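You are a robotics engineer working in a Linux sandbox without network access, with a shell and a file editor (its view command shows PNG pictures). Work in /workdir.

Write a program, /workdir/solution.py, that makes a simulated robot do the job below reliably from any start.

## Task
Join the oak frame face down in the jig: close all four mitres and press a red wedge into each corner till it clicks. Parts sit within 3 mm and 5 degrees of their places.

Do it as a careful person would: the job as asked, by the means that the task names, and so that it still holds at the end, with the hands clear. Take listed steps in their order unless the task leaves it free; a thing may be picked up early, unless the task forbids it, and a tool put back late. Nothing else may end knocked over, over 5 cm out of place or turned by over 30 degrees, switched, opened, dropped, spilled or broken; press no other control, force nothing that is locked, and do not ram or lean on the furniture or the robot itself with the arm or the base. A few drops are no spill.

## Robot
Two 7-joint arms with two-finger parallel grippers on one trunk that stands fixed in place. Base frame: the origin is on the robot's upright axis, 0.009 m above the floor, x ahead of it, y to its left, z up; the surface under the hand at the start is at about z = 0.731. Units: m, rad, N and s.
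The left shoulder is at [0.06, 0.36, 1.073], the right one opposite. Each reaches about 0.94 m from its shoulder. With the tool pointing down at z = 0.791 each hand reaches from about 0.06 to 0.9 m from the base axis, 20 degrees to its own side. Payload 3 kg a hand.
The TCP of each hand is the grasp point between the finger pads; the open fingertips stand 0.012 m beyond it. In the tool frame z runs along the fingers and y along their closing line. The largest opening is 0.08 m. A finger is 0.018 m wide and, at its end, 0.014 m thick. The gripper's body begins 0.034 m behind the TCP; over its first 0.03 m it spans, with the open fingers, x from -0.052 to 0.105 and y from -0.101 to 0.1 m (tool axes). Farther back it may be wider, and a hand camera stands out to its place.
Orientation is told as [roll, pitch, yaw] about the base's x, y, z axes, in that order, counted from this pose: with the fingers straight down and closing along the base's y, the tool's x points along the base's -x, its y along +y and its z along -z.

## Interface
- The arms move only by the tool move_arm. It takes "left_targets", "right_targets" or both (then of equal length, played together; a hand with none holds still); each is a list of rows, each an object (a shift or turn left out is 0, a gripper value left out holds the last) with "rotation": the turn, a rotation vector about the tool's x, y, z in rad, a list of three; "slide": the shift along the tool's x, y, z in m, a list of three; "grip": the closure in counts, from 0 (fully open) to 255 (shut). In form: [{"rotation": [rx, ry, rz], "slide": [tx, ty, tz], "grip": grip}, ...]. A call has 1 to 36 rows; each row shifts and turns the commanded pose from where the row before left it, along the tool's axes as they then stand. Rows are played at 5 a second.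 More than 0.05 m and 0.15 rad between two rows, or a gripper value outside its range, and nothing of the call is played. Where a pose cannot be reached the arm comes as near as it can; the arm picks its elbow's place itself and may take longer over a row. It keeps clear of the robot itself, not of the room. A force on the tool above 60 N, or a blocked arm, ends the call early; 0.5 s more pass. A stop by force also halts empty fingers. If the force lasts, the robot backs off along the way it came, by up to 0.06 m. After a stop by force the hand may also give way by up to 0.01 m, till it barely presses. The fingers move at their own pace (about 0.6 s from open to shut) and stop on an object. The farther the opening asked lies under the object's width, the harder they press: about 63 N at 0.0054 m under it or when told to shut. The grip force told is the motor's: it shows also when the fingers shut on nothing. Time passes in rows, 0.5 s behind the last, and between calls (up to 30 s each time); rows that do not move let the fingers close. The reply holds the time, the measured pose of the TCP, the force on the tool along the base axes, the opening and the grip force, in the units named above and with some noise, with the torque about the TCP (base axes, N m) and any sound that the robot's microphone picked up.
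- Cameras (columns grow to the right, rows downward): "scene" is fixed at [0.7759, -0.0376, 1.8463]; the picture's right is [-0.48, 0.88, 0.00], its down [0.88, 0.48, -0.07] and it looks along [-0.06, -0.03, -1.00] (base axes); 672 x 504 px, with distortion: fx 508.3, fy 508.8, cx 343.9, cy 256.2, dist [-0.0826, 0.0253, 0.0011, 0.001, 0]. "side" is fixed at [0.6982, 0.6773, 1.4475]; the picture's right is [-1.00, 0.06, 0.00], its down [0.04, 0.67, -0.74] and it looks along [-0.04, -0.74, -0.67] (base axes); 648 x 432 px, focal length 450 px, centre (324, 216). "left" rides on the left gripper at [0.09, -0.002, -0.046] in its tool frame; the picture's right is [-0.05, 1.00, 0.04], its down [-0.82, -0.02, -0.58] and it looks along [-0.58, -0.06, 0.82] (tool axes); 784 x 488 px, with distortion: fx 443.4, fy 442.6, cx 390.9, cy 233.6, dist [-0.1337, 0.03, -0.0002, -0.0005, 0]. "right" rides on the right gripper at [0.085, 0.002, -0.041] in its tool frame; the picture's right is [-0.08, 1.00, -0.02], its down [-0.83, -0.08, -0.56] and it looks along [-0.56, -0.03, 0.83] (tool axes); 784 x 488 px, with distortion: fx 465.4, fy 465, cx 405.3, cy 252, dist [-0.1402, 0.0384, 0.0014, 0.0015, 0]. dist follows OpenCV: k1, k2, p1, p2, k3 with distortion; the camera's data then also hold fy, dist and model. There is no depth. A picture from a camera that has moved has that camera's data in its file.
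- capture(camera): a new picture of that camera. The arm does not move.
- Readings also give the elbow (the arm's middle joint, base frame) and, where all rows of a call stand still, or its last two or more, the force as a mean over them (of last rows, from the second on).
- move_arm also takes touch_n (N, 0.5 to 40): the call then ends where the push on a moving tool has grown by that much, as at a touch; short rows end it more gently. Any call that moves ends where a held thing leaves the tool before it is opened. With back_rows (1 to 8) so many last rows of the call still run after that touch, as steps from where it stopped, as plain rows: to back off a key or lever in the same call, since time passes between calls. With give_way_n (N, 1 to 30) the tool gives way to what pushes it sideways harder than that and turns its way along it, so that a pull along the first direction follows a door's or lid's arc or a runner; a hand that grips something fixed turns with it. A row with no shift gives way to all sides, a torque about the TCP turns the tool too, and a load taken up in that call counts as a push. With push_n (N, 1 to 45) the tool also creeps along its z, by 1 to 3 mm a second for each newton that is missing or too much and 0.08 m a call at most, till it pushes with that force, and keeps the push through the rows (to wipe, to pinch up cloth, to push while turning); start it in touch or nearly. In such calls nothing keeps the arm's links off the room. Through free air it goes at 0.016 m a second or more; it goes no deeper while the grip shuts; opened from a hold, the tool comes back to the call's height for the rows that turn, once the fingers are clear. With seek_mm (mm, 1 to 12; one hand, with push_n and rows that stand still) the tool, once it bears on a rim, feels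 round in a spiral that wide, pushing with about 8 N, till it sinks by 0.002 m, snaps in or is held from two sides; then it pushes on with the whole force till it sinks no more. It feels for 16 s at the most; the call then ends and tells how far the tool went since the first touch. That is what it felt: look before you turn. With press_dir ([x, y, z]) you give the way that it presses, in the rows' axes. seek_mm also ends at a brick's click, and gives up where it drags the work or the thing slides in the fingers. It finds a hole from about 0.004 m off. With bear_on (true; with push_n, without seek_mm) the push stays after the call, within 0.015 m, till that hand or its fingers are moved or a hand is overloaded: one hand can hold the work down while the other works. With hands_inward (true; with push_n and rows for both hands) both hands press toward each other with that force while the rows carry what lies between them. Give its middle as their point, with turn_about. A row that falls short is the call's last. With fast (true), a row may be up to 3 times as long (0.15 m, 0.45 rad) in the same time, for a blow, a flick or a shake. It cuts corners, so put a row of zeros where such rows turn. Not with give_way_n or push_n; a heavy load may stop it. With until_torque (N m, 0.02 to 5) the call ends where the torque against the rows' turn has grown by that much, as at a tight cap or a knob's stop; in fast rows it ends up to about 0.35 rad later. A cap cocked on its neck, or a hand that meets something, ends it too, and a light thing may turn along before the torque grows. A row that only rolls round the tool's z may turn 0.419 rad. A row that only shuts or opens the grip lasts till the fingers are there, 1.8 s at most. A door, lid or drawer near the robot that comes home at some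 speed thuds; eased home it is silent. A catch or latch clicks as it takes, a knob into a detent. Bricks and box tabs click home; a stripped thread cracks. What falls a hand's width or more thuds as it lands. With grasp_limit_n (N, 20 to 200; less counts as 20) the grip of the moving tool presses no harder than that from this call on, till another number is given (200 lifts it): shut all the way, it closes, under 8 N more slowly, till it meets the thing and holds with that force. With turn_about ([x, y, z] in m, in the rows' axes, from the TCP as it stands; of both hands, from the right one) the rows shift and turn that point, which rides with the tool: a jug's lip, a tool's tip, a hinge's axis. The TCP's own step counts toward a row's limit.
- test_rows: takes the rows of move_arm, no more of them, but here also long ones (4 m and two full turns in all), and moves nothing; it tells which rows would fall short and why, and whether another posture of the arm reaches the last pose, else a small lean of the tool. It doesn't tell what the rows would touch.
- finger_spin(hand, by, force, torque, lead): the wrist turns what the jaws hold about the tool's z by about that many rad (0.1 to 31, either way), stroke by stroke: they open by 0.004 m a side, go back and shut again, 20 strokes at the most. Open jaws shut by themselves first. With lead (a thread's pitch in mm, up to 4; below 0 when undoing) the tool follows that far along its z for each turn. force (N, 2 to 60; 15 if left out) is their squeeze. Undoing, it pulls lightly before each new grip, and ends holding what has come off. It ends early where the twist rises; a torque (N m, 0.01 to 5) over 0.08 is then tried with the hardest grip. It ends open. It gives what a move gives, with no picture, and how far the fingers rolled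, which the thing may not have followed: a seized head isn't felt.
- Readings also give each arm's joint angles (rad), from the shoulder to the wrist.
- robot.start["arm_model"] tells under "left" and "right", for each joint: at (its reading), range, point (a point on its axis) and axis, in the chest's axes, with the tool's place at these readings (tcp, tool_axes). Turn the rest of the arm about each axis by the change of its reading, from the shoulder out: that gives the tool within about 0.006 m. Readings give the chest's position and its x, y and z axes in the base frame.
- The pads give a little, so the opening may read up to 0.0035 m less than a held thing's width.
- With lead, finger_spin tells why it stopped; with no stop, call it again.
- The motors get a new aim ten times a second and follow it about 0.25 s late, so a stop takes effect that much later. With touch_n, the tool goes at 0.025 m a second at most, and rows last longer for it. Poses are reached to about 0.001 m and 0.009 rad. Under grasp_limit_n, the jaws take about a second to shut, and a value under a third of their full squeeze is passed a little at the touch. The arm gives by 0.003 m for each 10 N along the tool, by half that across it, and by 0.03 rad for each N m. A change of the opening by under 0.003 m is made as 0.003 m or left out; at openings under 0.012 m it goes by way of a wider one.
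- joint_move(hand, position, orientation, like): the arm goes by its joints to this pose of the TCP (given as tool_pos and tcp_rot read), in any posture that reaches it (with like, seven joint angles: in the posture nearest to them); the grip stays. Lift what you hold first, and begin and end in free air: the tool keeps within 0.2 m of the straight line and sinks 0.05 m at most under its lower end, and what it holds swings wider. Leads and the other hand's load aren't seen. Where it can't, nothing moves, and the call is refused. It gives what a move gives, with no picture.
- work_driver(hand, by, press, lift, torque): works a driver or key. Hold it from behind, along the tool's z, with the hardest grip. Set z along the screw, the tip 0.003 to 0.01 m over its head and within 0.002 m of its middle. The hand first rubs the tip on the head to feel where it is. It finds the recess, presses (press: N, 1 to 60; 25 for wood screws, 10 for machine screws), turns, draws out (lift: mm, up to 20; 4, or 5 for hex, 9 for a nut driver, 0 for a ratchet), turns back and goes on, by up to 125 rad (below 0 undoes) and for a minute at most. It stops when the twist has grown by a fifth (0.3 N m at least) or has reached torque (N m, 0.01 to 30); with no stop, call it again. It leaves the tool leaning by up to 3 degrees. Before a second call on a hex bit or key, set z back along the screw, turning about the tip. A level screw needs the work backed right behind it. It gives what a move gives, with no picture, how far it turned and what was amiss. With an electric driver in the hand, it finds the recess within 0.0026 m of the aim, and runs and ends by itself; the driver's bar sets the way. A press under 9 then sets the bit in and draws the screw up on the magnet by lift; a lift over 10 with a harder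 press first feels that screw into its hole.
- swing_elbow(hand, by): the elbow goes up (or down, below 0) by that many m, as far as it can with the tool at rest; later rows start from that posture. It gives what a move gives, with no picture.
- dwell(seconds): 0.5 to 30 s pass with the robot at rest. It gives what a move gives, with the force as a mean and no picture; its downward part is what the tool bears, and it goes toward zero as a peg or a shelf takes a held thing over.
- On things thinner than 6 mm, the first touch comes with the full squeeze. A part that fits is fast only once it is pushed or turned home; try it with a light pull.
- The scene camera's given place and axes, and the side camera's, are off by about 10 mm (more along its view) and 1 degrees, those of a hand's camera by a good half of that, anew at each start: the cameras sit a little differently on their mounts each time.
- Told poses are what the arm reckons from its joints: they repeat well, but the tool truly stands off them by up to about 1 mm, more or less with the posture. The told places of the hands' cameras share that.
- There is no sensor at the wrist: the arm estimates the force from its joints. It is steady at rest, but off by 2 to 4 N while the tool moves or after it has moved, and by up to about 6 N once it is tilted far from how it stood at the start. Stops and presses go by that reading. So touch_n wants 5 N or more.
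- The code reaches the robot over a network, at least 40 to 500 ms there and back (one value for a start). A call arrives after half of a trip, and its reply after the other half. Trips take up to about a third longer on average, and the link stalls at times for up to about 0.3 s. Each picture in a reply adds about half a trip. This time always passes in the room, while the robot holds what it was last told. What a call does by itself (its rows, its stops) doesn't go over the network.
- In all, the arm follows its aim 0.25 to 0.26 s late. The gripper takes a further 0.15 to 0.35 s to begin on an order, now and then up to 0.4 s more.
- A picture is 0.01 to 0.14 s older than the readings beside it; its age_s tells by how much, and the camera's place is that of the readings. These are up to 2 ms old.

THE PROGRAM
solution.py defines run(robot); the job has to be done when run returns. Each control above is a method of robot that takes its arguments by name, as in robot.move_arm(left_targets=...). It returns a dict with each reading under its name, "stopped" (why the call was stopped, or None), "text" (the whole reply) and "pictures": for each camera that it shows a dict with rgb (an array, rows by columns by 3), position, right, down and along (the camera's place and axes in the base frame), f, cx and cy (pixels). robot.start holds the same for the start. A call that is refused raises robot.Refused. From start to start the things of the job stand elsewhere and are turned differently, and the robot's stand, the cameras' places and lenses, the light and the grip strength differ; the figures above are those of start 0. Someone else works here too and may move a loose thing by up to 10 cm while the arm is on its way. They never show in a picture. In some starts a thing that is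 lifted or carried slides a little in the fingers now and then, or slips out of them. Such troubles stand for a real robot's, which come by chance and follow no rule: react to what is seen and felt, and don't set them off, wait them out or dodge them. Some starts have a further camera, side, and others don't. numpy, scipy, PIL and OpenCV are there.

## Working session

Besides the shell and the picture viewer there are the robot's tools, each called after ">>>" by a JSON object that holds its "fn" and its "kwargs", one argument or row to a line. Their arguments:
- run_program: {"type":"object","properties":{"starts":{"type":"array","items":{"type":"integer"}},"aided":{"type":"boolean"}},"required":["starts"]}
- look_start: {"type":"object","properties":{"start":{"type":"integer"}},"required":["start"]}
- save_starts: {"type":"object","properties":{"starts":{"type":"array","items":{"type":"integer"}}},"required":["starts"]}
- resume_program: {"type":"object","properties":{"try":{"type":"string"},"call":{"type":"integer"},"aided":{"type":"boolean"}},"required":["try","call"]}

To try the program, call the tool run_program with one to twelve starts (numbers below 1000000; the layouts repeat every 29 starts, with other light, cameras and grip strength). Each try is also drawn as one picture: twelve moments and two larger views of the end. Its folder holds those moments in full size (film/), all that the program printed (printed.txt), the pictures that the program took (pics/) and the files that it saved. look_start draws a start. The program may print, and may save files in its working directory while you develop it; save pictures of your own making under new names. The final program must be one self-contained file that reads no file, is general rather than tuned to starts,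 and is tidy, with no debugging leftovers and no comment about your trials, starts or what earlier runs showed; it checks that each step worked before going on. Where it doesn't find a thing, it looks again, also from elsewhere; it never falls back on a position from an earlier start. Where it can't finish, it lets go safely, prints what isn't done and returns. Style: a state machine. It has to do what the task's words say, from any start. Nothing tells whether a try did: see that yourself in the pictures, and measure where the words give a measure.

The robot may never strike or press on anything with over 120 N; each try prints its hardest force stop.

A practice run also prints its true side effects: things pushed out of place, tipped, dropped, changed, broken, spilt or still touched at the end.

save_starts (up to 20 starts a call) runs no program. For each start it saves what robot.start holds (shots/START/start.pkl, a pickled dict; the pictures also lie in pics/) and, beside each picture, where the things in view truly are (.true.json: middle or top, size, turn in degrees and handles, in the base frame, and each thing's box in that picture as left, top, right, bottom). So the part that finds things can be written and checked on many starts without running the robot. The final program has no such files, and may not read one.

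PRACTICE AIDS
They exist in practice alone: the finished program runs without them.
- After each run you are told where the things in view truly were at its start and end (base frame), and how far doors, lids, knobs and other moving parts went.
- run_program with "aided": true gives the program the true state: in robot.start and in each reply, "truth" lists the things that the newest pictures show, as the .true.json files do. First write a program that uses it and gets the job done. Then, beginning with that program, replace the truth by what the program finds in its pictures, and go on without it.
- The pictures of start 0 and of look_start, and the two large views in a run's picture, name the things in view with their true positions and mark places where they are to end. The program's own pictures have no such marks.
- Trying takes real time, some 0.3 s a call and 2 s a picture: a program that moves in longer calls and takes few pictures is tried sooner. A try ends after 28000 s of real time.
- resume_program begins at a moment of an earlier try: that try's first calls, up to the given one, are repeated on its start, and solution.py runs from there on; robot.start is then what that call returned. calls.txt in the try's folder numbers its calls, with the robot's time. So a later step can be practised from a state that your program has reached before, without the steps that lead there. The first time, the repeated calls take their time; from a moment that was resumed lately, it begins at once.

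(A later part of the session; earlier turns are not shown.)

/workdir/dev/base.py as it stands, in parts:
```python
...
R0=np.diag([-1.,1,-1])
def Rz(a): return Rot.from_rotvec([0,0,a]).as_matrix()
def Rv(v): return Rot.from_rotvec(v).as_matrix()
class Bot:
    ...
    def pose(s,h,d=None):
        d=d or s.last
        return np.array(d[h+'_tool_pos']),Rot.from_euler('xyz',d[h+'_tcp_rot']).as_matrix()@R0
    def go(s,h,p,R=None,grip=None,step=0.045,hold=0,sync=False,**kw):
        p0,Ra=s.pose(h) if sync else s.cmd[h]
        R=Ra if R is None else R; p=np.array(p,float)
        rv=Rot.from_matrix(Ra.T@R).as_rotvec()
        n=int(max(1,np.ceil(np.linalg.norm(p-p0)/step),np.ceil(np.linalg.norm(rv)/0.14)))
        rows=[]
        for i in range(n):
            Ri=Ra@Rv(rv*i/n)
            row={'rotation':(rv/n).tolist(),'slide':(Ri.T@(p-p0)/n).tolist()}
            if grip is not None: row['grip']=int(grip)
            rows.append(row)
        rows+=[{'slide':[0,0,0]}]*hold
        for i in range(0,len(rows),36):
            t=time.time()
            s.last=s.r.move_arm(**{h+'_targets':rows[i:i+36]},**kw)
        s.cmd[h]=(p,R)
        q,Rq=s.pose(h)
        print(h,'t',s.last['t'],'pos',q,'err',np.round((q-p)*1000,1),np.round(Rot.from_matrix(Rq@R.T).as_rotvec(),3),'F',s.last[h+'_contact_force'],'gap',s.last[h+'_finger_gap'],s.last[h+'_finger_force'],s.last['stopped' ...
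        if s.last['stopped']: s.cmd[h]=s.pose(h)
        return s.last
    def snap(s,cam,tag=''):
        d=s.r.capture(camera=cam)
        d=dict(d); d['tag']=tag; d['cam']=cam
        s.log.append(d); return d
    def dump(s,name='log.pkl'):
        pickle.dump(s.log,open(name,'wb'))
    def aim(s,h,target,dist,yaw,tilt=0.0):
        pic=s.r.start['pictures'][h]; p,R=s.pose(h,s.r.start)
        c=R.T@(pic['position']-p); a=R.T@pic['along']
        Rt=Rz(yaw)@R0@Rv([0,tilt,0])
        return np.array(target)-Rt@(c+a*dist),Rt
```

View /workdir/view/a.png

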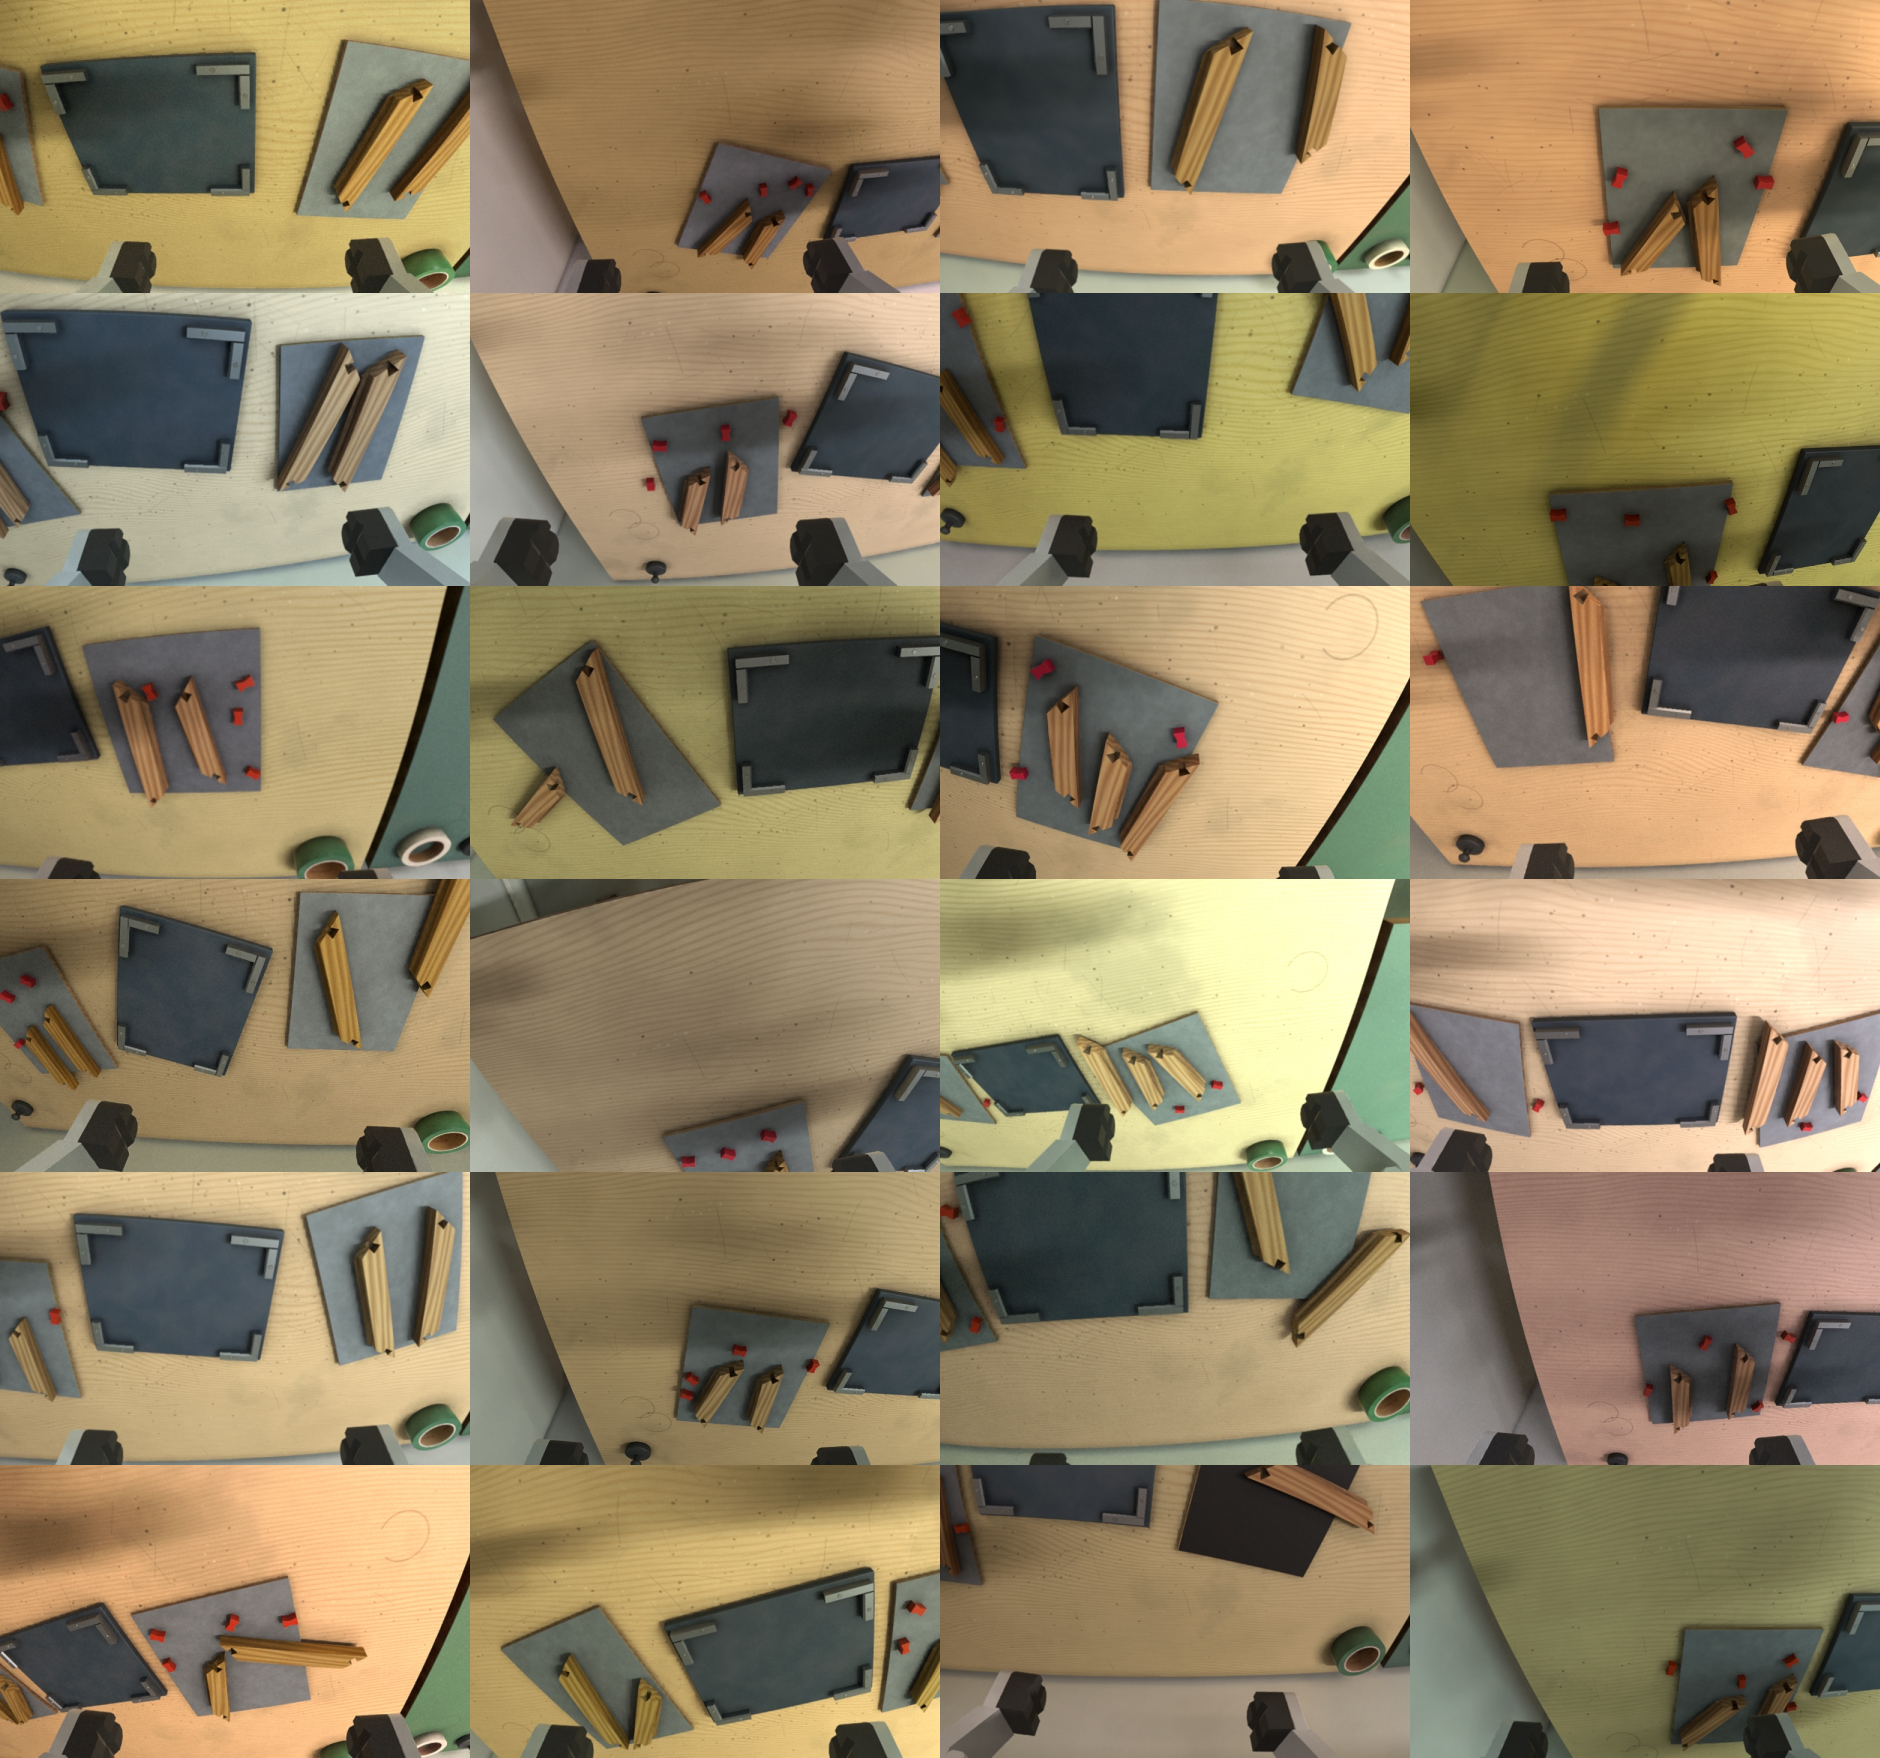

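```bash
cd /workdir && python3 - <<'EOF'
s=open('dev/base.py').read()
s=s.replace("if s.last['stopped']: s.cmd[h]=s.pose(h)","if s.last['stopped'] or any('reach' in k for k in s.last): s.cmd[h]=s.pose(h)")
s=s.replace("if k not in s.r.start}","if k not in s.r.start and 'allow' not in k and ('mean' not in k or h in k)}").replace(",list(s.last['pictures'])","")
s=s.replace("d['cam']=cam","d['cam']=cam; d['read']={k:v for k,v in s.last.items() if k not in('pictures','truth')}")
open('dev/base.py','w').write(s)
EOF
cat dev/base.py - > solution.py <<'EOF'
def run(robot):
    b=Bot(robot)
    T=robot.start['truth']
    jig=[t for t in T if 'jig' in t['name']][0]; jc=np.array(jig['centre']); zt=jig['foot_top_z'][0]
    park={'left':[.35,.35,1.0],'right':[.35,-.5,1.0]}
    for h in park: b.go(h,park[h],R0)
    b.snap('scene')
    for h,sg in (('right',1),('left',-1)):
        for dist,yaw,tilt in [(.34,0,0),(.3,0,.5),(.3,-1.1,.1),(.3,.9,0),(.3,1.8,.4),(.3,1.8,0),(.3,3.,0),(.3,3,.5)]:
            b.go(h,*b.aim(h,jc,dist,yaw*sg,tilt)); b.snap(h,'jig')
        b.last=robot.dwell(seconds=1); b.snap(h,'jigagain')
        spot=np.array([jc[0]-.13,jc[1],zt])
        for dist,yaw,tilt in [(.2,3,0),(.2,2,0),(.2,1,0),(.2,0,0),(.2,0,.5),(.2,-1,0)]:
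            b.go(h,*b.aim(h,spot,dist,yaw*sg,tilt)); b.snap(h,'near')
        b.go(h,jc+[0,0,.1],R0,grip=255)
        p=jc+[0,0,.03]
        b.go(h,p)
        print('corrections')
        for i in range(3): b.go(h,p,R0,sync=True)
        for i in range(1,5): b.go(h,p+[.0003*i,0,0])
        for i in range(1,5): b.go(h,p+[.0012,.0003*i,0])
        b.go(h,p,hold=3)
        b.go(h,p-[0,0,.03],touch_n=6); print(b.last['text'])
        b.go(h,b.pose(h)[0],sync=True,hold=3); b.snap(h,'touch')
        for i in range(3): b.go(h,b.cmd[h][0]-[0,0,.002],hold=3)
        b.go(h,jc+[0,0,.1],R0,grip=0)
        b.go(h,jc+[0,0,.1],R0,grip=0,sync=True)
        if h=='left':
            sd=[t for t in T if 'short oak' in t['name']][0]; c=np.array(sd['centre'])
            for dist,yaw,tilt in [(.2,0,0),(.2,.7,.3),(.18,-1.57,.5),(.2,-1.57,0),(.2,-3,.3)]:
                b.go(h,*b.aim(h,c,dist,yaw,tilt)); b.snap(h,'side')
            e=c+Rz(np.radians(sd['yaw']))@[.065,0,0]
            for dist,yaw,tilt in [(.16,-3,.5),(.16,-2.2,.6),(.16,-1,.6),(.16,0,.5),(.16,.7,.2)]:
                b.go(h,*b.aim(h,e,dist,yaw,tilt)); b.snap(h,'end')
            w=min([t for t in T if 'wedge' in t['name'] and t['centre'][1]>0],key=lambda t:t['centre'][0]); c=np.array(w['centre'])
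            for dist,yaw,tilt in [(.17,.7,0),(.15,0,.6),(.17,-.8,0),(.15,-1.6,.5),(.17,-2.4,0),(.16,-3,.3)]:
                b.go(h,*b.aim(h,c,dist,yaw,tilt)); b.snap(h,'wedge')
            b.go(h,c+[0,0,.15],Rz(-1.5)@R0)
        else:
            cn=jc+Rz(np.radians(jig['yaw']))@np.array([-.1,.075,0])
            for dist,yaw,tilt in [(.17,0,0),(.16,0,.6),(.16,1.5,.5),(.17,1.5,0),(.17,3,0),(.17,2.2,0)]:
                b.go(h,*b.aim(h,cn,dist,yaw,tilt)); b.snap(h,'corner')
        b.go(h,park[h],R0)
    tip=np.array([.5,-.05,.93])
    b.go('left',tip,Rv([-1.57,0,0])@R0,grip=190)
    for yaw in (1.57,):
        b.go('right',*b.aim('right',tip,.2,yaw,.3)); b.snap('right','finger')
    for a in (.8,1.57):
        b.go('left',tip,Rv([-1.57,0,0])@R0@Rz(a)); b.snap('right','finger')
    b.go('left',tip,grip=255,hold=4); b.snap('right','finger')
    b.dump()
EOF
```

```text
(no output)
```

>>> {"fn": "run_program", "kwargs": {
  "starts": [6,35],
  "aided": true
}}

```text
start 6: the program ran to its end; ended at 190 s after 163 calls; force stops 0; side effects: none; picture: runs/005_start6/film.png
truly, at the start (base frame, m): frame jig middle [0.587, -0.147, 0.756], turned 76.0 degrees; long oak side middle [0.738, 0.17, 0.764], turned 158.0 degrees; short oak side middle [0.647, 0.067, 0.764], turned 175.0 degrees; long oak side middle [0.586, -0.345, 0.764], turned -6.0 degrees; short oak side middle [0.708, 0.121, 0.764], turned -13.0 degrees; red corner wedge middle [0.692, -0.005, 0.759], turned -132.0 degrees; red corner wedge middle [0.62, 0.205, 0.759], turned -31.0 degrees; red corner wedge middle [0.548, 0.057, 0.759], turned 75.0 degrees; red corner wedge middle [0.54, -0.554, 0.753], turned -6.0 degrees; short side board middle [0.684, 0.101,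 0.748], turned 72.0 degrees; long side board middle [0.606, -0.442, 0.748], turned 88.0 degrees
truly, at the end (base frame, m): frame jig middle [0.587, -0.147, 0.756], turned 76.0 degrees; long oak side middle [0.738, 0.17, 0.764], turned 158.0 degrees; short oak side middle [0.647, 0.067, 0.764], turned 175.0 degrees; long oak side middle [0.586, -0.345, 0.764], turned -6.0 degrees; short oak side middle [0.708, 0.121, 0.764], turned -13.0 degrees; red corner wedge middle [0.692, -0.005, 0.759], turned -132.0 degrees; red corner wedge middle [0.62, 0.205, 0.759], turned -31.0 degrees; red corner wedge middle [0.548, 0.057, 0.759], turned 75.0 degrees; red corner wedge middle [0.54, -0.554, 0.753], turned -6.0 degrees; short side board middle [0.684, 0.101, 0.748], turned 72.0 degrees; long side board middle [0.606, -0.442, 0.748], turned 88.0 degrees
-0.1, 0.5, -0.6] gap 0.0799 0.1 None {}
left t 149.5 pos [0.627  0.0707 0.8938] err [-0.6 -0.6  0.6] [ 0.003 -0.004 -0.001] F [-0.3, 0.2, -1.3] gap 0.0799 0.0 None {}
left t 151.0 pos [0.5349 0.0708 0.8476] err [-0.9 -1.1  0.6] [-0.002  0.001  0.002] F [-1.2, -1.5, -1.1] gap 0.0799 0.2 None {}
left t 153.0 pos [0.5444 0.0318 0.8423] err [-1.3 -0.5  0.3] [ 0.005  0.003 -0.002] F [0.7, -1.2, -1.7] gap 0.0799 0.0 None {}
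left t 155.6 pos [0.6061 0.0228 0.8425] err [-0.5 -1.2  0.5] [-0.004  0.004  0.002] F [0.0, -0.4, -1.6] gap 0.0799 0.1 None {}
left t 157.9 pos [0.6286 0.066  0.8484] err [ 0.3 -0.9  1.4] [ 0.002 -0.001  0.002] F [-0.2, -0.9, -1.8] gap 0.0799 0.1 None {}
left t 159.9 pos [0.6007 0.0801 0.8576] err [-0.2 -0.7  0.7] [-0.004 -0.002  0.006] F [0.0, -0.6, -1.5] gap 0.0799 0.0 None {}
left t 161.1 pos [0.5482 0.048  0.8633] err [-0.2 -1.3  0.9] [-0.002 -0.004 -0.   ] F [-0.8, -1.1, -0.8] gap 0.0799 0.0 None {}
left t 163.2 pos [0.6004 0.0508 0.8278] err [-1.2 -0.7  0.8] [-0.002  0.    -0.   ] F [-0.4, -0.9, -1.7] gap 0.0799 0.1 None {}
left t 165.6 pos [0.5395 0.0554 0.863 ] err [-0.9 -0.7  0.6] [ 0.001 -0.004 -0.003] F [0.9, -0.3, -1.1] gap 0.0799 0.0 None {}
left t 167.8 pos [0.5406 0.0102 0.8328] err [-0.6 -0.4  0.8] [ 0.003 -0.004 -0.002] F [0.4, -0.3, -1.0] gap 0.0799 0.0 None {}
left t 169.9 pos [0.5471 0.0636 0.8637] err [-0.2 -1.   1.3] [ 0.001 -0.002 -0.004] F [-0.1, -1.5, -2.5] gap 0.0799 0.0 None {}
left t 171.6 pos [0.5183 0.0579 0.8504] err [-0.5 -0.8  0.9] [ 0.    -0.003  0.002] F [0.8, -0.5, -0.5] gap 0.0799 0.1 None {}
left t 174.6 pos [0.5472 0.0565 0.9096] err [-0.8 -0.5  0.6] [-0.002 -0.     0.006] F [-1.4, -0.2, -2.2] gap 0.0799 0.0 None {}
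left t 177.4 pos [0.3488 0.3483 1.0002] err [-1.2 -1.7  0.2] [-0.002 -0.     0.002] F [2.0, 0.2, -0.6] gap 0.0799 0.1 None {}
left t 180.5 pos [ 0.4993 -0.0513  0.9305] err [-0.7 -1.3  0.5] [ 0.001 -0.002 -0.002] F [0.6, 0.6, -2.9] gap 0.02 0.0 None {}
right t 184.3 pos [ 0.487  -0.0406  1.0535] err [-0.6 -0.5 -1.7] [-0.004  0.    -0.001] F [1.3, -0.7, -0.5] gap 0.0801 0.0 None {}
left t 186.2 pos [ 0.4993 -0.0516  0.9308] err [-0.7 -1.6  0.8] [-0.002 -0.006 -0.002] F [2.6, 0.8, -3.0] gap 0.02 0.0 None {}
left t 188.1 pos [ 0.5002 -0.051   0.9313] err [ 0.2 -1.   1.3] [ 0.002 -0.004  0.002] F [2.2, 1.5, -3.0] gap 0.02 0.1 None {}
left t 190.2 pos [ 0.5001 -0.0511  0.9312] err [ 0.1 -1.1  1.2] [ 0.001 -0.001 -0.   ] F [2.2, 1.4, -2.8] gap 0.0 20.5 None {'left_mean force': [2.29, 1.38, -2.89]}

start 35: the program ran to its end; ended at 232 s after 163 calls; force stops 0; side effects: none; picture: runs/005_start35/film.png
truly, at the start (base frame, m): frame jig middle [0.587, -0.147, 0.756], turned 76.0 degrees; long oak side middle [0.738, 0.171, 0.764], turned 158.0 degrees; short oak side middle [0.647, 0.067, 0.764], turned 175.0 degrees; long oak side middle [0.586, -0.345, 0.764], turned -6.0 degrees; short oak side middle [0.708, 0.121, 0.764], turned -13.0 degrees; red corner wedge middle [0.692, -0.004, 0.759], turned -132.0 degrees; red corner wedge middle [0.62, 0.205, 0.759], turned -31.0 degrees; red corner wedge middle [0.548, 0.057, 0.759], turned 75.0 degrees; red corner wedge middle [0.538, -0.553, 0.753], turned -13.0 degrees; short side board middle [0.684, 0.101, 0.748], turned 72.0 degrees; long side board middle [0.606, -0.442, 0.748], turned 88.0 degrees
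truly, at the end (base frame, m): frame jig middle [0.587, -0.147, 0.756], turned 76.0 degrees; long oak side middle [0.738, 0.171, 0.764], turned 158.0 degrees; short oak side middle [0.647, 0.067, 0.764], turned 175.0 degrees; long oak side middle [0.586, -0.345, 0.764], turned -6.0 degrees; short oak side middle [0.708, 0.121, 0.764], turned -13.0 degrees; red corner wedge middle [0.692, -0.004, 0.759], turned -132.0 degrees; red corner wedge middle [0.62, 0.205, 0.759], turned -31.0 degrees; red corner wedge middle [0.548, 0.057, 0.759], turned 75.0 degrees; red corner wedge middle [0.538, -0.553, 0.753], turned -13.0 degrees; short side board middle [0.684, 0.101, 0.748], turned 72.0 degrees; long side board middle [0.606, -0.442, 0.748], turned 88.0 degrees
.6456 0.0748 0.8918] err [-0.8 -1.7  0.3] [0.005 0.    0.001] F [0.9, 0.3, 2.2] gap 0.08 0.2 None {}
left t 181.1 pos [0.6177 0.0623 0.889 ] err [-0.9 -1.2  0.4] [ 0.003  0.    -0.001] F [0.6, -0.3, 2.0] gap 0.08 0.0 None {}
left t 183.2 pos [0.5274 0.0634 0.8412] err [-1.4 -1.   0.8] [-0.001 -0.003  0.001] F [0.6, -0.6, 1.5] gap 0.08 0.0 None {}
left t 185.6 pos [0.5457 0.0212 0.8346] err [-0.9 -1.4 -0.1] [0.003 0.005 0.008] F [-0.7, -1.8, 1.9] gap 0.08 0.0 None {}
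left t 188.8 pos [0.6151 0.0202 0.8353] err [-0.9 -1.1  0.6] [-0.001 -0.001  0.003] F [-0.9, -0.6, 1.1] gap 0.08 0.0 None {}
left t 191.8 pos [0.6353 0.0731 0.8407] err [-1.  -0.2  0.3] [ 0.004 -0.004  0.008] F [-0.3, 2.0, 2.0] gap 0.08 0.1 None {}
left t 194.2 pos [0.6025 0.0909 0.8535] err [-1.6 -1.   0.5] [0.002 0.003 0.007] F [0.0, 0.4, 0.3] gap 0.08 0.1 None {}
left t 196.0 pos [0.5508 0.0593 0.8608] err [-1.4 -1.6  0.2] [-0.001 -0.003  0.005] F [0.9, 0.0, 1.6] gap 0.08 0.1 None {}
left t 198.7 pos [0.6069 0.0569 0.8198] err [-1.8 -1.   0.1] [ 0.004  0.002 -0.002] F [-1.1, 2.2, 0.3] gap 0.08 0.0 None {}
left t 201.8 pos [0.551  0.0521 0.861 ] err [-1.2 -1.   0.4] [ 0.006 -0.001  0.003] F [-0.1, 0.3, 0.5] gap 0.08 0.1 None {}
left t 204.8 pos [0.5463 0.0011 0.8256] err [-1.1 -1.5  0.1] [ 0.006 -0.     0.   ] F [-0.2, -2.0, 1.7] gap 0.08 0.2 None {}
left t 207.6 pos [0.5436 0.0523 0.8612] err [-0.4 -0.6  0.6] [ 0.003 -0.004  0.004] F [0.7, 0.4, 1.8] gap 0.08 0.1 None {}
left t 210.0 pos [0.5095 0.0492 0.8448] err [-1.2 -1.8  0.1] [ 0.005 -0.004 -0.001] F [0.1, 0.5, 2.0] gap 0.08 0.1 None {}
left t 213.5 pos [0.5468 0.0561 0.9088] err [-1.2 -0.9 -0.2] [0.005 0.    0.006] F [0.2, 1.2, 0.9] gap 0.08 0.0 None {}
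left t 216.8 pos [0.3484 0.3476 1.001 ] err [-1.6 -2.4  1. ] [ 0.004 -0.004  0.005] F [0.3, 0.3, 2.1] gap 0.08 0.0 None {}
left t 220.1 pos [ 0.4993 -0.0514  0.9305] err [-0.7 -1.4  0.5] [0.001 0.    0.003] F [-4.1, 3.9, 0.4] gap 0.0206 0.2 None {}
right t 223.3 pos [ 0.5132 -0.0433  1.0527] err [ 1.3 -0.2  1.6] [ 0.     0.002 -0.003] F [1.9, -2.4, 1.7] gap 0.08 0.1 None {}
left t 225.8 pos [ 0.4995 -0.0523  0.9305] err [-0.5 -2.3  0.5] [ 0.004 -0.003 -0.   ] F [-1.7, 3.7, -0.4] gap 0.0206 0.0 None {}
left t 228.3 pos [ 0.4996 -0.0523  0.9304] err [-0.4 -2.3  0.4] [ 0.003 -0.002  0.002] F [-3.0, 4.0, 0.0] gap 0.0206 0.1 None {}
left t 231.0 pos [ 0.4996 -0.0522  0.9305] err [-0.4 -2.2  0.5] [0.002 0.001 0.004] F [-3.1, 4.0, 0.0] gap 0.0 42.6 None {'left_mean force': [-3.04, 3.99, 0.02]}
```

```bash
cd /workdir; ls runs; cut -c1-260 runs/*_start6/printed.txt
```

```text
003_start0
005_start35
005_start6
left t 1.8 pos [0.3498 0.3491 0.9999] err [-0.2 -0.9 -0.1] [-0.003 -0.003 -0.   ] F [-1.5, -2.2, -1.3] gap 0.0801 0.1 None {}
right t 3.8 pos [ 0.3497 -0.5     0.9997] err [-0.3  0.  -0.3] [ 0.005 -0.003  0.   ] F [0.0, -0.5, 0.5] gap 0.0801 0.1 None {}
right t 6.3 pos [ 0.4784 -0.1267  0.993 ] err [-0.8  0.9 -0.1] [-0.002  0.002 -0.002] F [-0.8, -0.7, 0.2] gap 0.0801 0.1 None {}
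right t 8.1 pos [ 0.6111 -0.1294  0.9753] err [ 0.6  0.2 -0.7] [-0.004  0.001 -0.   ] F [-0.7, 0.1, 0.9] gap 0.0801 0.1 None {}
right t 10.8 pos [ 0.5735 -0.0813  0.967 ] err [ 0.1  0.8 -0.8] [ 0.    -0.001  0.001] F [-0.2, -0.3, -0.1] gap 0.0801 0.0 None {}
right t 14.6 pos [ 0.5212 -0.2019  0.9604] err [0.6 0.8 0. ] [ 0.002 -0.001  0.006] F [0.7, 0.6, 0.7] gap 0.0801 0.0 None {}
right t 16.7 pos [ 0.5702 -0.1491  0.9768] err [ 0.4  0.5 -0.5] [-0.001  0.002  0.007] F [0.8, 0.6, -0.4] gap 0.0801 0.0 None {}
right t 18.9 pos [ 0.5901 -0.2326  0.9598] err [ 0.7  1.  -0.6] [-0.003 -0.007  0.005] F [-0.7, -1.0, 0.6] gap 0.0801 0.0 None {}
right t 21.4 pos [ 0.669  -0.1753  0.9606] err [0.4 0.9 0.2] [-0.002 -0.003  0.004] F [-0.1, -0.2, 0.4] gap 0.0801 0.0 None {}
right t 22.9 pos [ 0.5607 -0.1596  0.975 ] err [-0.6  1.3 -1. ] [-0.001 -0.006  0.002] F [0.8, 0.2, -0.4] gap 0.0801 0.1 None {}
right t 26.2 pos [ 0.4827 -0.1618  0.8657] err [0.2 1.3 0.1] [ 0.002 -0.     0.005] F [1.5, 0.3, 1.1] gap 0.0801 0.0 None {}
right t 29.2 pos [ 0.4578 -0.1772  0.865 ] err [ 0.6 -0.  -0.6] [ 0.003 -0.002  0.002] F [-0.3, -0.8, -0.3] gap 0.0801 0.0 None {}
right t 31.6 pos [ 0.432  -0.1631  0.865 ] err [ 0.3  0.4 -0.6] [-0.003  0.002 -0.001] F [1.3, -0.4, 0.3] gap 0.0801 0.1 None {}
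right t 33.9 pos [ 0.4297 -0.1338  0.8649] err [ 0.2  0.8 -0.7] [ 0.004  0.002 -0.   ] F [0.9, 0.5, 0.3] gap 0.0801 0.0 None {}
right t 35.5 pos [ 0.4921 -0.1349  0.8644] err [ 0.5 -0.3  0.6] [0.002 0.001 0.001] F [-0.8, -0.5, 1.7] gap 0.0801 0.1 None {}
right t 37.8 pos [ 0.4532 -0.1164  0.8657] err [0.7 0.7 0.1] [ 0.004 -0.006 -0.002] F [0.2, -0.2, 0.0] gap 0.0801 0.2 None {}
right t 40.2 pos [ 0.5876 -0.146   0.8556] err [ 0.6  1.  -0.4] [-0.003 -0.004  0.005] F [-0.2, 0.7, 1.0] gap 0.0 21.4 None {}
right t 41.2 pos [ 0.5877 -0.146   0.7864] err [0.7 1.  0.4] [-0.003 -0.006  0.003] F [0.1, -0.1, 1.7] gap 0.0 21.1 None {}
corrections
right t 42.0 pos [ 0.5867 -0.1475  0.7851] err [-0.3 -0.5 -0.9] [0.004 0.005 0.002] F [0.7, -0.8, 1.4] gap 0.0 21.2 None {}
right t 42.8 pos [ 0.5869 -0.1462  0.7867] err [-0.1  0.8  0.7] [-0.004 -0.004 -0.003] F [0.8, -0.5, 0.3] gap 0.0 21.0 None {}
right t 43.6 pos [ 0.5875 -0.1478  0.7857] err [ 0.5 -0.8 -0.3] [-0.002 -0.002 -0.003] F [-0.3, -0.6, 1.5] gap 0.0 22.0 None {}
right t 44.4 pos [ 0.5875 -0.1478  0.7857] err [ 0.2 -0.8 -0.3] [-0.002 -0.002 -0.003] F [-0.2, -0.6, 1.6] gap 0.0 21.0 None {}
right t 45.1 pos [ 0.5874 -0.1477  0.7857] err [-0.2 -0.7 -0.3] [-0.002 -0.002 -0.003] F [-0.3, -0.6, 1.6] gap 0.0 21.2 None {}
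right t 45.9 pos [ 0.5884 -0.1473  0.7855] err [ 0.5 -0.3 -0.5] [-0.002 -0.002 -0.003] F [0.2, -0.5, 1.5] gap 0.0 21.1 None {}
right t 46.7 pos [ 0.5884 -0.1473  0.7856] err [ 0.2 -0.3 -0.4] [-0.002 -0.002 -0.003] F [0.2, -0.6, 1.6] gap 0.0 21.3 None {}
right t 47.5 pos [ 0.5884 -0.1473  0.7856] err [ 0.2 -0.6 -0.4] [-0.002 -0.002 -0.003] F [0.1, -0.6, 1.6] gap 0.0 20.8 None {}
right t 48.3 pos [ 0.5884 -0.1473  0.7856] err [ 0.2 -0.9 -0.4] [-0.002 -0.002 -0.003] F [0.2, -0.5, 1.5] gap 0.0 20.6 None {}
right t 49.1 pos [ 0.5882 -0.1464  0.7856] err [ 0.  -0.3 -0.4] [-0.002 -0.002 -0.003] F [0.3, -0.5, 1.0] gap 0.0 20.9 None {}
right t 49.9 pos [ 0.5882 -0.1465  0.7855] err [ 0.  -0.7 -0.5] [-0.002 -0.002 -0.003] F [0.3, -0.5, 1.0] gap 0.0 20.6 None {}
right t 51.3 pos [ 0.5874 -0.1476  0.7858] err [ 0.4 -0.6 -0.2] [-0.002 -0.002 -0.003] F [0.2, -1.5, 0.7] gap 0.0 20.9 None {'right_mean force': [0.17, -1.42, 0.76]}
right t 53.0 pos [ 0.5875 -0.147   0.7689] err [ 0.5  0.  12.9] [ 0.005  0.002 -0.003] F [0.6, -0.8, 1.1] gap 0.0 21.2 stopped in row 1 (right hand): the force on the tool changed by as much as was asked; the commanded pose now lies on the row's line, as far a
t: 53.0
left_tool_pos: [0.3501, 0.3494, 1.0003]
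left_tcp_rot: [0.0, 0.0, 0.0]
left_contact_force: [-2.0, -1.3, -1.8]
left_ft_torque: [0.03, -0.2, 0.07]
left_finger_gap: 0.0801
left_finger_force: 0.0
left_joint angles: [0.091, -0.77, -0.059, 2.944, -0.051, 0.969, 0.077]
left_elbow: [-0.1001, 0.3799, 1.3569]
right_tool_pos: [0.5875, -0.147, 0.7689]
right_tcp_rot: [0.005, 0.002, -0.003]
right_contact_force: [0.6, -0.8, 1.1]
right_ft_torque: [-0.11, 0.23, -0.03]
right_finger_gap: 0.0
right_finger_force: 21.2
right_joint angles: [0.244, 0.597, 0.126, 2.115, -0.152, 0.438, 0.49]
right_elbow: [0.2949, -0.291, 1.2883]
right joints allow a turn about the tool's z of: [2.269, -4.712]
chest position: [-0.0001, 0.0001, 1.073]
chest axes: [[1.0, 0.0, 0.0], [0.0, 1.0, 0.0], [0.0, 0.0, 1.0]]
stopped in row 1 (right hand): the force on the tool changed by as much as was asked; the commanded pose now lies on the row's line, as far along as the tool got
right t 54.4 pos [ 0.5875 -0.1471  0.7689] err [ 0.  -0.1  0. ] [ 0.002 -0.001 -0.   ] F [1.1, -0.8, 0.3] gap 0.0 21.3 None {'right_mean force': [1.17, -0.64, 0.45]}
right t 56.0 pos [ 0.5875 -0.1471  0.7688] err [ 0.  -0.1  1.9] [-0.    -0.002 -0.001] F [-0.6, -1.8, 4.5] gap 0.0 21.1 None {'right_mean force': [-0.67, -1.83, 4.68]}
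right t 57.3 pos [ 0.5875 -0.1471  0.7688] err [ 0.  -0.1  3.9] [-0.002 -0.002 -0.001] F [-2.5, -2.8, 9.0] gap 0.0 21.1 None {'right_mean force': [-2.43, -2.7, 9.25]}
right t 58.7 pos [ 0.5875 -0.147   0.7688] err [0.  0.  5.9] [-0.003 -0.002 -0.002] F [-4.4, -3.5, 13.6] gap 0.0 21.4 None {'right_mean force': [-4.12, -3.53, 13.79]}
right t 60.1 pos [ 0.5867 -0.1477  0.8557] err [-0.3 -0.7 -0.3] [-0.002  0.005  0.   ] F [1.0, -1.2, 0.2] gap 0.0801 0.1 None {}
right t 60.9 pos [ 0.5876 -0.1467  0.8556] err [ 0.6  0.3 -0.4] [ 0.    -0.004  0.   ] F [0.1, -0.7, 0.6] gap 0.0801 0.1 None {}
right t 62.1 pos [ 0.4798 -0.2153  0.8535] err [ 0.1 -0.3 -0.5] [ 0.002 -0.005  0.   ] F [1.0, -1.1, 0.6] gap 0.0801 0.0 None {}
right t 63.9 pos [ 0.5373 -0.2151  0.8326] err [ 0.3  0.4 -0.2] [-0.001 -0.003  0.006] F [0.5, -0.6, 0.8] gap 0.0801 0.1 None {}
right t 66.8 pos [ 0.4823 -0.1859  0.8363] err [-0.1  0.3 -0.8] [-0.001  0.     0.007] F [0.4, -1.3, 0.6] gap 0.0801 0.1 None {}
right t 68.4 pos [ 0.4795 -0.2353  0.8537] err [ 1.   0.1 -0.3] [ 0.004 -0.005  0.001] F [0.0, 0.1, 0.3] gap 0.0801 0.0 None {}
right t 71.3 pos [ 0.4994 -0.2375  0.8534] err [ 0.7  0.6 -0.6] [-0.005  0.001  0.007] F [0.3, 0.4, 0.7] gap 0.0801 0.0 None {}
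right t 73.2 pos [ 0.4884 -0.2407  0.8539] err [ 1.1 -0.  -0.1] [-0.004 -0.006 -0.006] F [0.0, -0.8, 0.6] gap 0.0801 0.0 None {}
right t 77.1 pos [ 0.3502 -0.4998  0.9991] err [ 0.2  0.2 -0.9] [-0.003 -0.004 -0.002] F [1.1, -0.2, -0.1] gap 0.0801 0.1 None {}
left t 80.1 pos [ 0.4925 -0.1598  1.0035] err [-0.5 -1.5 -0.5] [ 0.004  0.002 -0.   ] F [-1.9, -1.4, -0.3] gap 0.0801 0.0 None {}
left t 82.0 pos [ 0.5862 -0.1584  0.9857] err [-39.3  -1.3   6.9] [ 0.    -0.146  0.   ] F [-0.1, 0.9, -1.7] gap 0.0801 0.0 None {'left hand out of reach, approached as far as the arm can': 'row 3 (row 3: the arm is stretched; short by 0.006 m and 0.017 rad)'}
left t 84.5 pos [ 0.5733 -0.1968  0.9765] err [0.6 0.5 0.3] [-0.002 -0.001  0.003] F [-0.6, 0.9, -0.7] gap 0.0801 0.0 None {}
left t 88.2 pos [ 0.5341 -0.096   0.9699] err [ 0.4  0.1 -0.1] [-0.002 -0.001 -0.004] F [-0.5, -0.7, -1.1] gap 0.0801 0.1 None {}
left t 90.5 pos [ 0.5738 -0.1601  0.9813] err [ 0.3  0.3 -0.2] [ 0.001 -0.    -0.003] F [-0.6, -0.3, -1.1] gap 0.0801 0.0 None {}
left t 92.6 pos [ 0.5944 -0.0748  0.9698] err [ 0.6 -1.2 -0.2] [-0.001 -0.003 -0.002] F [-1.7, 1.0, -1.5] gap 0.0801 0.0 None {}
left t 95.9 pos [ 0.658  -0.1267  0.97  ] err [0.2 0.  0. ] [0.003 0.    0.   ] F [-1.6, 0.0, -0.9] gap 0.0801 0.0 None {}
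left t 97.5 pos [ 0.5472 -0.1425  0.9794] err [-0.2 -0.   0.6] [-0.002 -0.001 -0.001] F [-0.7, -0.6, -0.8] gap 0.0801 0.0 None {}
left t 101.0 pos [ 0.4761 -0.1369  0.8727] err [-0.1  0.3  0.8] [ 0.     0.    -0.002] F [-2.4, -1.2, 0.2] gap 0.0801 0.1 None {}
left t 103.3 pos [ 0.4601 -0.1252  0.8731] err [1.  0.3 1.2] [-0.004 -0.     0.001] F [-0.3, 1.5, -2.0] gap 0.0801 0.1 None {}
left t 105.6 pos [ 0.4406 -0.1333  0.8722] err [0.5 0.3 0.3] [0.001 0.003 0.003] F [0.3, 0.3, -0.9] gap 0.0801 0.1 None {}
left t 107.9 pos [ 0.4367 -0.154   0.8723] err [0.1 0.  0.4] [0.002 0.002 0.004] F [-0.4, -0.8, -1.7] gap 0.0801 0.0 None {}
left t 109.4 pos [ 0.5011 -0.1548  0.8668] err [ 0.2 -0.8  0.9] [ 0.002  0.003 -0.002] F [-0.1, -0.5, -3.1] gap 0.0801 0.0 None {}
left t 112.7 pos [ 0.4523 -0.168   0.871 ] err [ 0.4 -0.  -0.9] [-0.004 -0.     0.   ] F [0.5, -1.4, -2.4] gap 0.0801 0.1 None {}
left t 115.1 pos [ 0.5872 -0.1467  0.8554] err [ 0.2  0.3 -0.6] [ 0.     0.002 -0.002] F [-0.3, -0.6, -0.5] gap 0.0 21.6 None {}
left t 116.1 pos [ 0.588  -0.1473  0.7859] err [ 1.  -0.3 -0.1] [-0.002  0.002  0.   ] F [0.0, -0.5, -1.4] gap 0.0 21.2 None {}
corrections
left t 116.9 pos [ 0.5862 -0.1461  0.7852] err [-0.8  0.9 -0.8] [0.    0.002 0.   ] F [-0.7, -2.1, -0.6] gap 0.0 21.2 None {}
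left t 117.7 pos [ 0.5877 -0.1476  0.7866] err [ 0.7 -0.6  0.6] [ 0.002 -0.007  0.   ] F [1.5, -0.3, -1.0] gap 0.0 21.0 None {}
left t 118.5 pos [ 0.5864 -0.1465  0.7861] err [-0.6  0.5  0.1] [0.    0.002 0.   ] F [-2.5, -0.4, -1.7] gap 0.0 20.6 None {}
left t 119.3 pos [ 0.5865 -0.1465  0.7862] err [-0.8  0.5  0.2] [0.    0.002 0.   ] F [-2.4, -0.1, -1.6] gap 0.0 21.4 None {}
left t 120.0 pos [ 0.587  -0.1467  0.7859] err [-0.6  0.3 -0.1] [0.    0.002 0.   ] F [-1.1, 0.7, -1.4] gap 0.0 21.0 None {}
left t 120.8 pos [ 0.5869 -0.1468  0.7857] err [-1.   0.2 -0.3] [0.    0.002 0.   ] F [-0.8, 0.7, -1.4] gap 0.0 20.7 None {}
left t 121.6 pos [ 0.5879 -0.1463  0.7856] err [-0.3  0.7 -0.4] [0.    0.002 0.   ] F [-1.7, 0.3, -0.3] gap 0.0 21.0 None {}
left t 122.4 pos [ 0.5878 -0.1463  0.7856] err [-0.4  0.4 -0.4] [0.    0.002 0.   ] F [-1.6, 0.1, -0.2] gap 0.0 21.7 None {}
left t 123.2 pos [ 0.5878 -0.1464  0.7857] err [-0.4  0.  -0.3] [0.    0.002 0.   ] F [-1.6, 0.3, -0.3] gap 0.0 21.5 None {}
left t 124.0 pos [ 0.5878 -0.1454  0.7858] err [-0.4  0.7 -0.2] [0.    0.002 0.   ] F [-1.5, -0.2, -1.2] gap 0.0 20.9 None {}
left t 124.8 pos [ 0.5878 -0.1455  0.786 ] err [-0.4  0.3  0. ] [0.    0.002 0.   ] F [-1.8, -0.2, -1.0] gap 0.0 20.6 None {}
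left t 126.2 pos [ 0.587  -0.1465  0.786 ] err [0.  0.5 0. ] [0.    0.002 0.   ] F [-0.9, 0.7, -2.2] gap 0.0 21.1 None {'left_mean force': [-1.0, 0.66, -2.17]}
left t 127.9 pos [ 0.587  -0.1468  0.7692] err [ 0.   0.2 13.2] [0.    0.002 0.   ] F [-0.1, 0.2, -2.5] gap 0.0 21.2 stopped in row 1 (left hand): the force on the tool changed by as much as was asked; the commanded pose now lies on the row's line, as far alon
t: 127.9
left_tool_pos: [0.587, -0.1468, 0.7692]
left_tcp_rot: [0.0, 0.002, 0.0]
left_contact_force: [-0.1, 0.2, -2.5]
left_ft_torque: [-0.04, -0.04, 0.02]
left_finger_gap: 0.0
left_finger_force: 21.2
left_joint angles: [0.607, 0.993, 0.209, 1.349, -0.237, 0.826, 0.885]
left_elbow: [0.3039, 0.1698, 1.1778]
right_tool_pos: [0.3504, -0.4999, 0.9992]
right_tcp_rot: [-0.005, -0.002, 0.002]
right_contact_force: [0.2, -0.8, 1.0]
right_ft_torque: [-0.11, 0.06, 0.03]
right_finger_gap: 0.0801
right_finger_force: 0.0
right_joint angles: [-0.698, -0.653, 0.271, 2.861, 0.201, 0.92, -0.606]
right_elbow: [-0.024, -0.26, 1.3722]
left joints allow a turn about the tool's z of: [4.887, -1.571]
chest position: [-0.0001, 0.0001, 1.073]
chest axes: [[1.0, 0.0, 0.0], [0.0, 1.0, 0.0], [0.0, 0.0, 1.0]]
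stopped in row 1 (left hand): the force on the tool changed by as much as was asked; the commanded pose now lies on the row's line, as far along as the tool got
left t 129.3 pos [ 0.587  -0.1469  0.7692] err [ 0.  -0.1  0. ] [0. 0. 0.] F [0.0, 0.0, -2.6] gap 0.0 21.1 None {'left_mean force': [-0.07, 0.09, -2.52]}
left t 130.8 pos [ 0.5871 -0.1469  0.7692] err [ 0.1 -0.1  2. ] [ 0.    -0.002  0.   ] F [-1.6, 1.1, 1.0] gap 0.0 21.0 None {'left_mean force': [-1.54, 1.29, 1.01]}
left t 132.2 pos [ 0.5871 -0.1471  0.7692] err [ 0.1 -0.3  4. ] [ 0.    -0.002  0.   ] F [-2.4, 1.6, 3.9] gap 0.0 21.3 None {'left_mean force': [-3.04, 2.62, 4.81]}
left t 133.7 pos [ 0.5871 -0.1474  0.7692] err [ 0.1 -0.6  6. ] [ 0.    -0.002  0.   ] F [-3.0, 1.3, 8.0] gap 0.0 20.9 None {'left_mean force': [-4.27, 3.64, 8.42]}
left t 135.1 pos [ 0.5866 -0.1464  0.8559] err [-0.4  0.6 -0.1] [0. 0. 0.] F [-0.1, -0.4, -1.2] gap 0.0799 0.0 None {}
left t 135.8 pos [ 0.5869 -0.1471  0.8558] err [-0.1 -0.1 -0.2] [0. 0. 0.] F [0.9, -1.0, -2.0] gap 0.0799 0.0 None {}
left t 138.2 pos [0.6268 0.0577 0.8926] err [ 0.2 -2.3 -0.3] [ 0.002 -0.    -0.002] F [-0.7, -0.4, -0.7] gap 0.0799 0.1 None {}
left t 140.1 pos [0.6656 0.0714 0.8936] err [-0.1 -2.2  0.4] [-0.    -0.003  0.001] F [0.8, -1.0, -2.3] gap 0.0799 0.1 None {}
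left t 145.0 pos [0.6409 0.0214 0.8675] err [ 0.3 -0.6  0.5] [ 0.003 -0.001  0.003] F [-2.1, 0.8, -0.8] gap 0.0799 0.1 None {}
left t 146.5 pos [0.6396 0.086  0.8937] err [-0.4 -1.4  0.8] [-0.002 -0.002  0.004] F [-0.1, 0.5, -0.6] gap 0.0799 0.1 None {}
left t 149.5 pos [0.627  0.0707 0.8938] err [-0.6 -0.6  0.6] [ 0.003 -0.004 -0.001] F [-0.3, 0.2, -1.3] gap 0.0799 0.0 None {}
left t 151.0 pos [0.5349 0.0708 0.8476] err [-0.9 -1.1  0.6] [-0.002  0.001  0.002] F [-1.2, -1.5, -1.1] gap 0.0799 0.2 None {}
left t 153.0 pos [0.5444 0.0318 0.8423] err [-1.3 -0.5  0.3] [ 0.005  0.003 -0.002] F [0.7, -1.2, -1.7] gap 0.0799 0.0 None {}
left t 155.6 pos [0.6061 0.0228 0.8425] err [-0.5 -1.2  0.5] [-0.004  0.004  0.002] F [0.0, -0.4, -1.6] gap 0.0799 0.1 None {}
left t 157.9 pos [0.6286 0.066  0.8484] err [ 0.3 -0.9  1.4] [ 0.002 -0.001  0.002] F [-0.2, -0.9, -1.8] gap 0.0799 0.1 None {}
left t 159.9 pos [0.6007 0.0801 0.8576] err [-0.2 -0.7  0.7] [-0.004 -0.002  0.006] F [0.0, -0.6, -1.5] gap 0.0799 0.0 None {}
left t 161.1 pos [0.5482 0.048  0.8633] err [-0.2 -1.3  0.9] [-0.002 -0.004 -0.   ] F [-0.8, -1.1, -0.8] gap 0.0799 0.0 None {}
left t 163.2 pos [0.6004 0.0508 0.8278] err [-1.2 -0.7  0.8] [-0.002  0.    -0.   ] F [-0.4, -0.9, -1.7] gap 0.0799 0.1 None {}
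left t 165.6 pos [0.5395 0.0554 0.863 ] err [-0.9 -0.7  0.6] [ 0.001 -0.004 -0.003] F [0.9, -0.3, -1.1] gap 0.0799 0.0 None {}
left t 167.8 pos [0.5406 0.0102 0.8328] err [-0.6 -0.4  0.8] [ 0.003 -0.004 -0.002] F [0.4, -0.3, -1.0] gap 0.0799 0.0 None {}
left t 169.9 pos [0.5471 0.0636 0.8637] err [-0.2 -1.   1.3] [ 0.001 -0.002 -0.004] F [-0.1, -1.5, -2.5] gap 0.0799 0.0 None {}
left t 171.6 pos [0.5183 0.0579 0.8504] err [-0.5 -0.8  0.9] [ 0.    -0.003  0.002] F [0.8, -0.5, -0.5] gap 0.0799 0.1 None {}
left t 174.6 pos [0.5472 0.0565 0.9096] err [-0.8 -0.5  0.6] [-0.002 -0.     0.006] F [-1.4, -0.2, -2.2] gap 0.0799 0.0 None {}
left t 177.4 pos [0.3488 0.3483 1.0002] err [-1.2 -1.7  0.2] [-0.002 -0.     0.002] F [2.0, 0.2, -0.6] gap 0.0799 0.1 None {}
left t 180.5 pos [ 0.4993 -0.0513  0.9305] err [-0.7 -1.3  0.5] [ 0.001 -0.002 -0.002] F [0.6, 0.6, -2.9] gap 0.02 0.0 None {}
right t 184.3 pos [ 0.487  -0.0406  1.0535] err [-0.6 -0.5 -1.7] [-0.004  0.    -0.001] F [1.3, -0.7, -0.5] gap 0.0801 0.0 None {}
left t 186.2 pos [ 0.4993 -0.0516  0.9308] err [-0.7 -1.6  0.8] [-0.002 -0.006 -0.002] F [2.6, 0.8, -3.0] gap 0.02 0.0 None {}
left t 188.1 pos [ 0.5002 -0.051   0.9313] err [ 0.2 -1.   1.3] [ 0.002 -0.004  0.002] F [2.2, 1.5, -3.0] gap 0.02 0.1 None {}
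left t 190.2 pos [ 0.5001 -0.0511  0.9312] err [ 0.1 -1.1  1.2] [ 0.001 -0.001 -0.   ] F [2.2, 1.4, -2.8] gap 0.0 20.5 None {'left_mean force': [2.29, 1.38, -2.89]}
```

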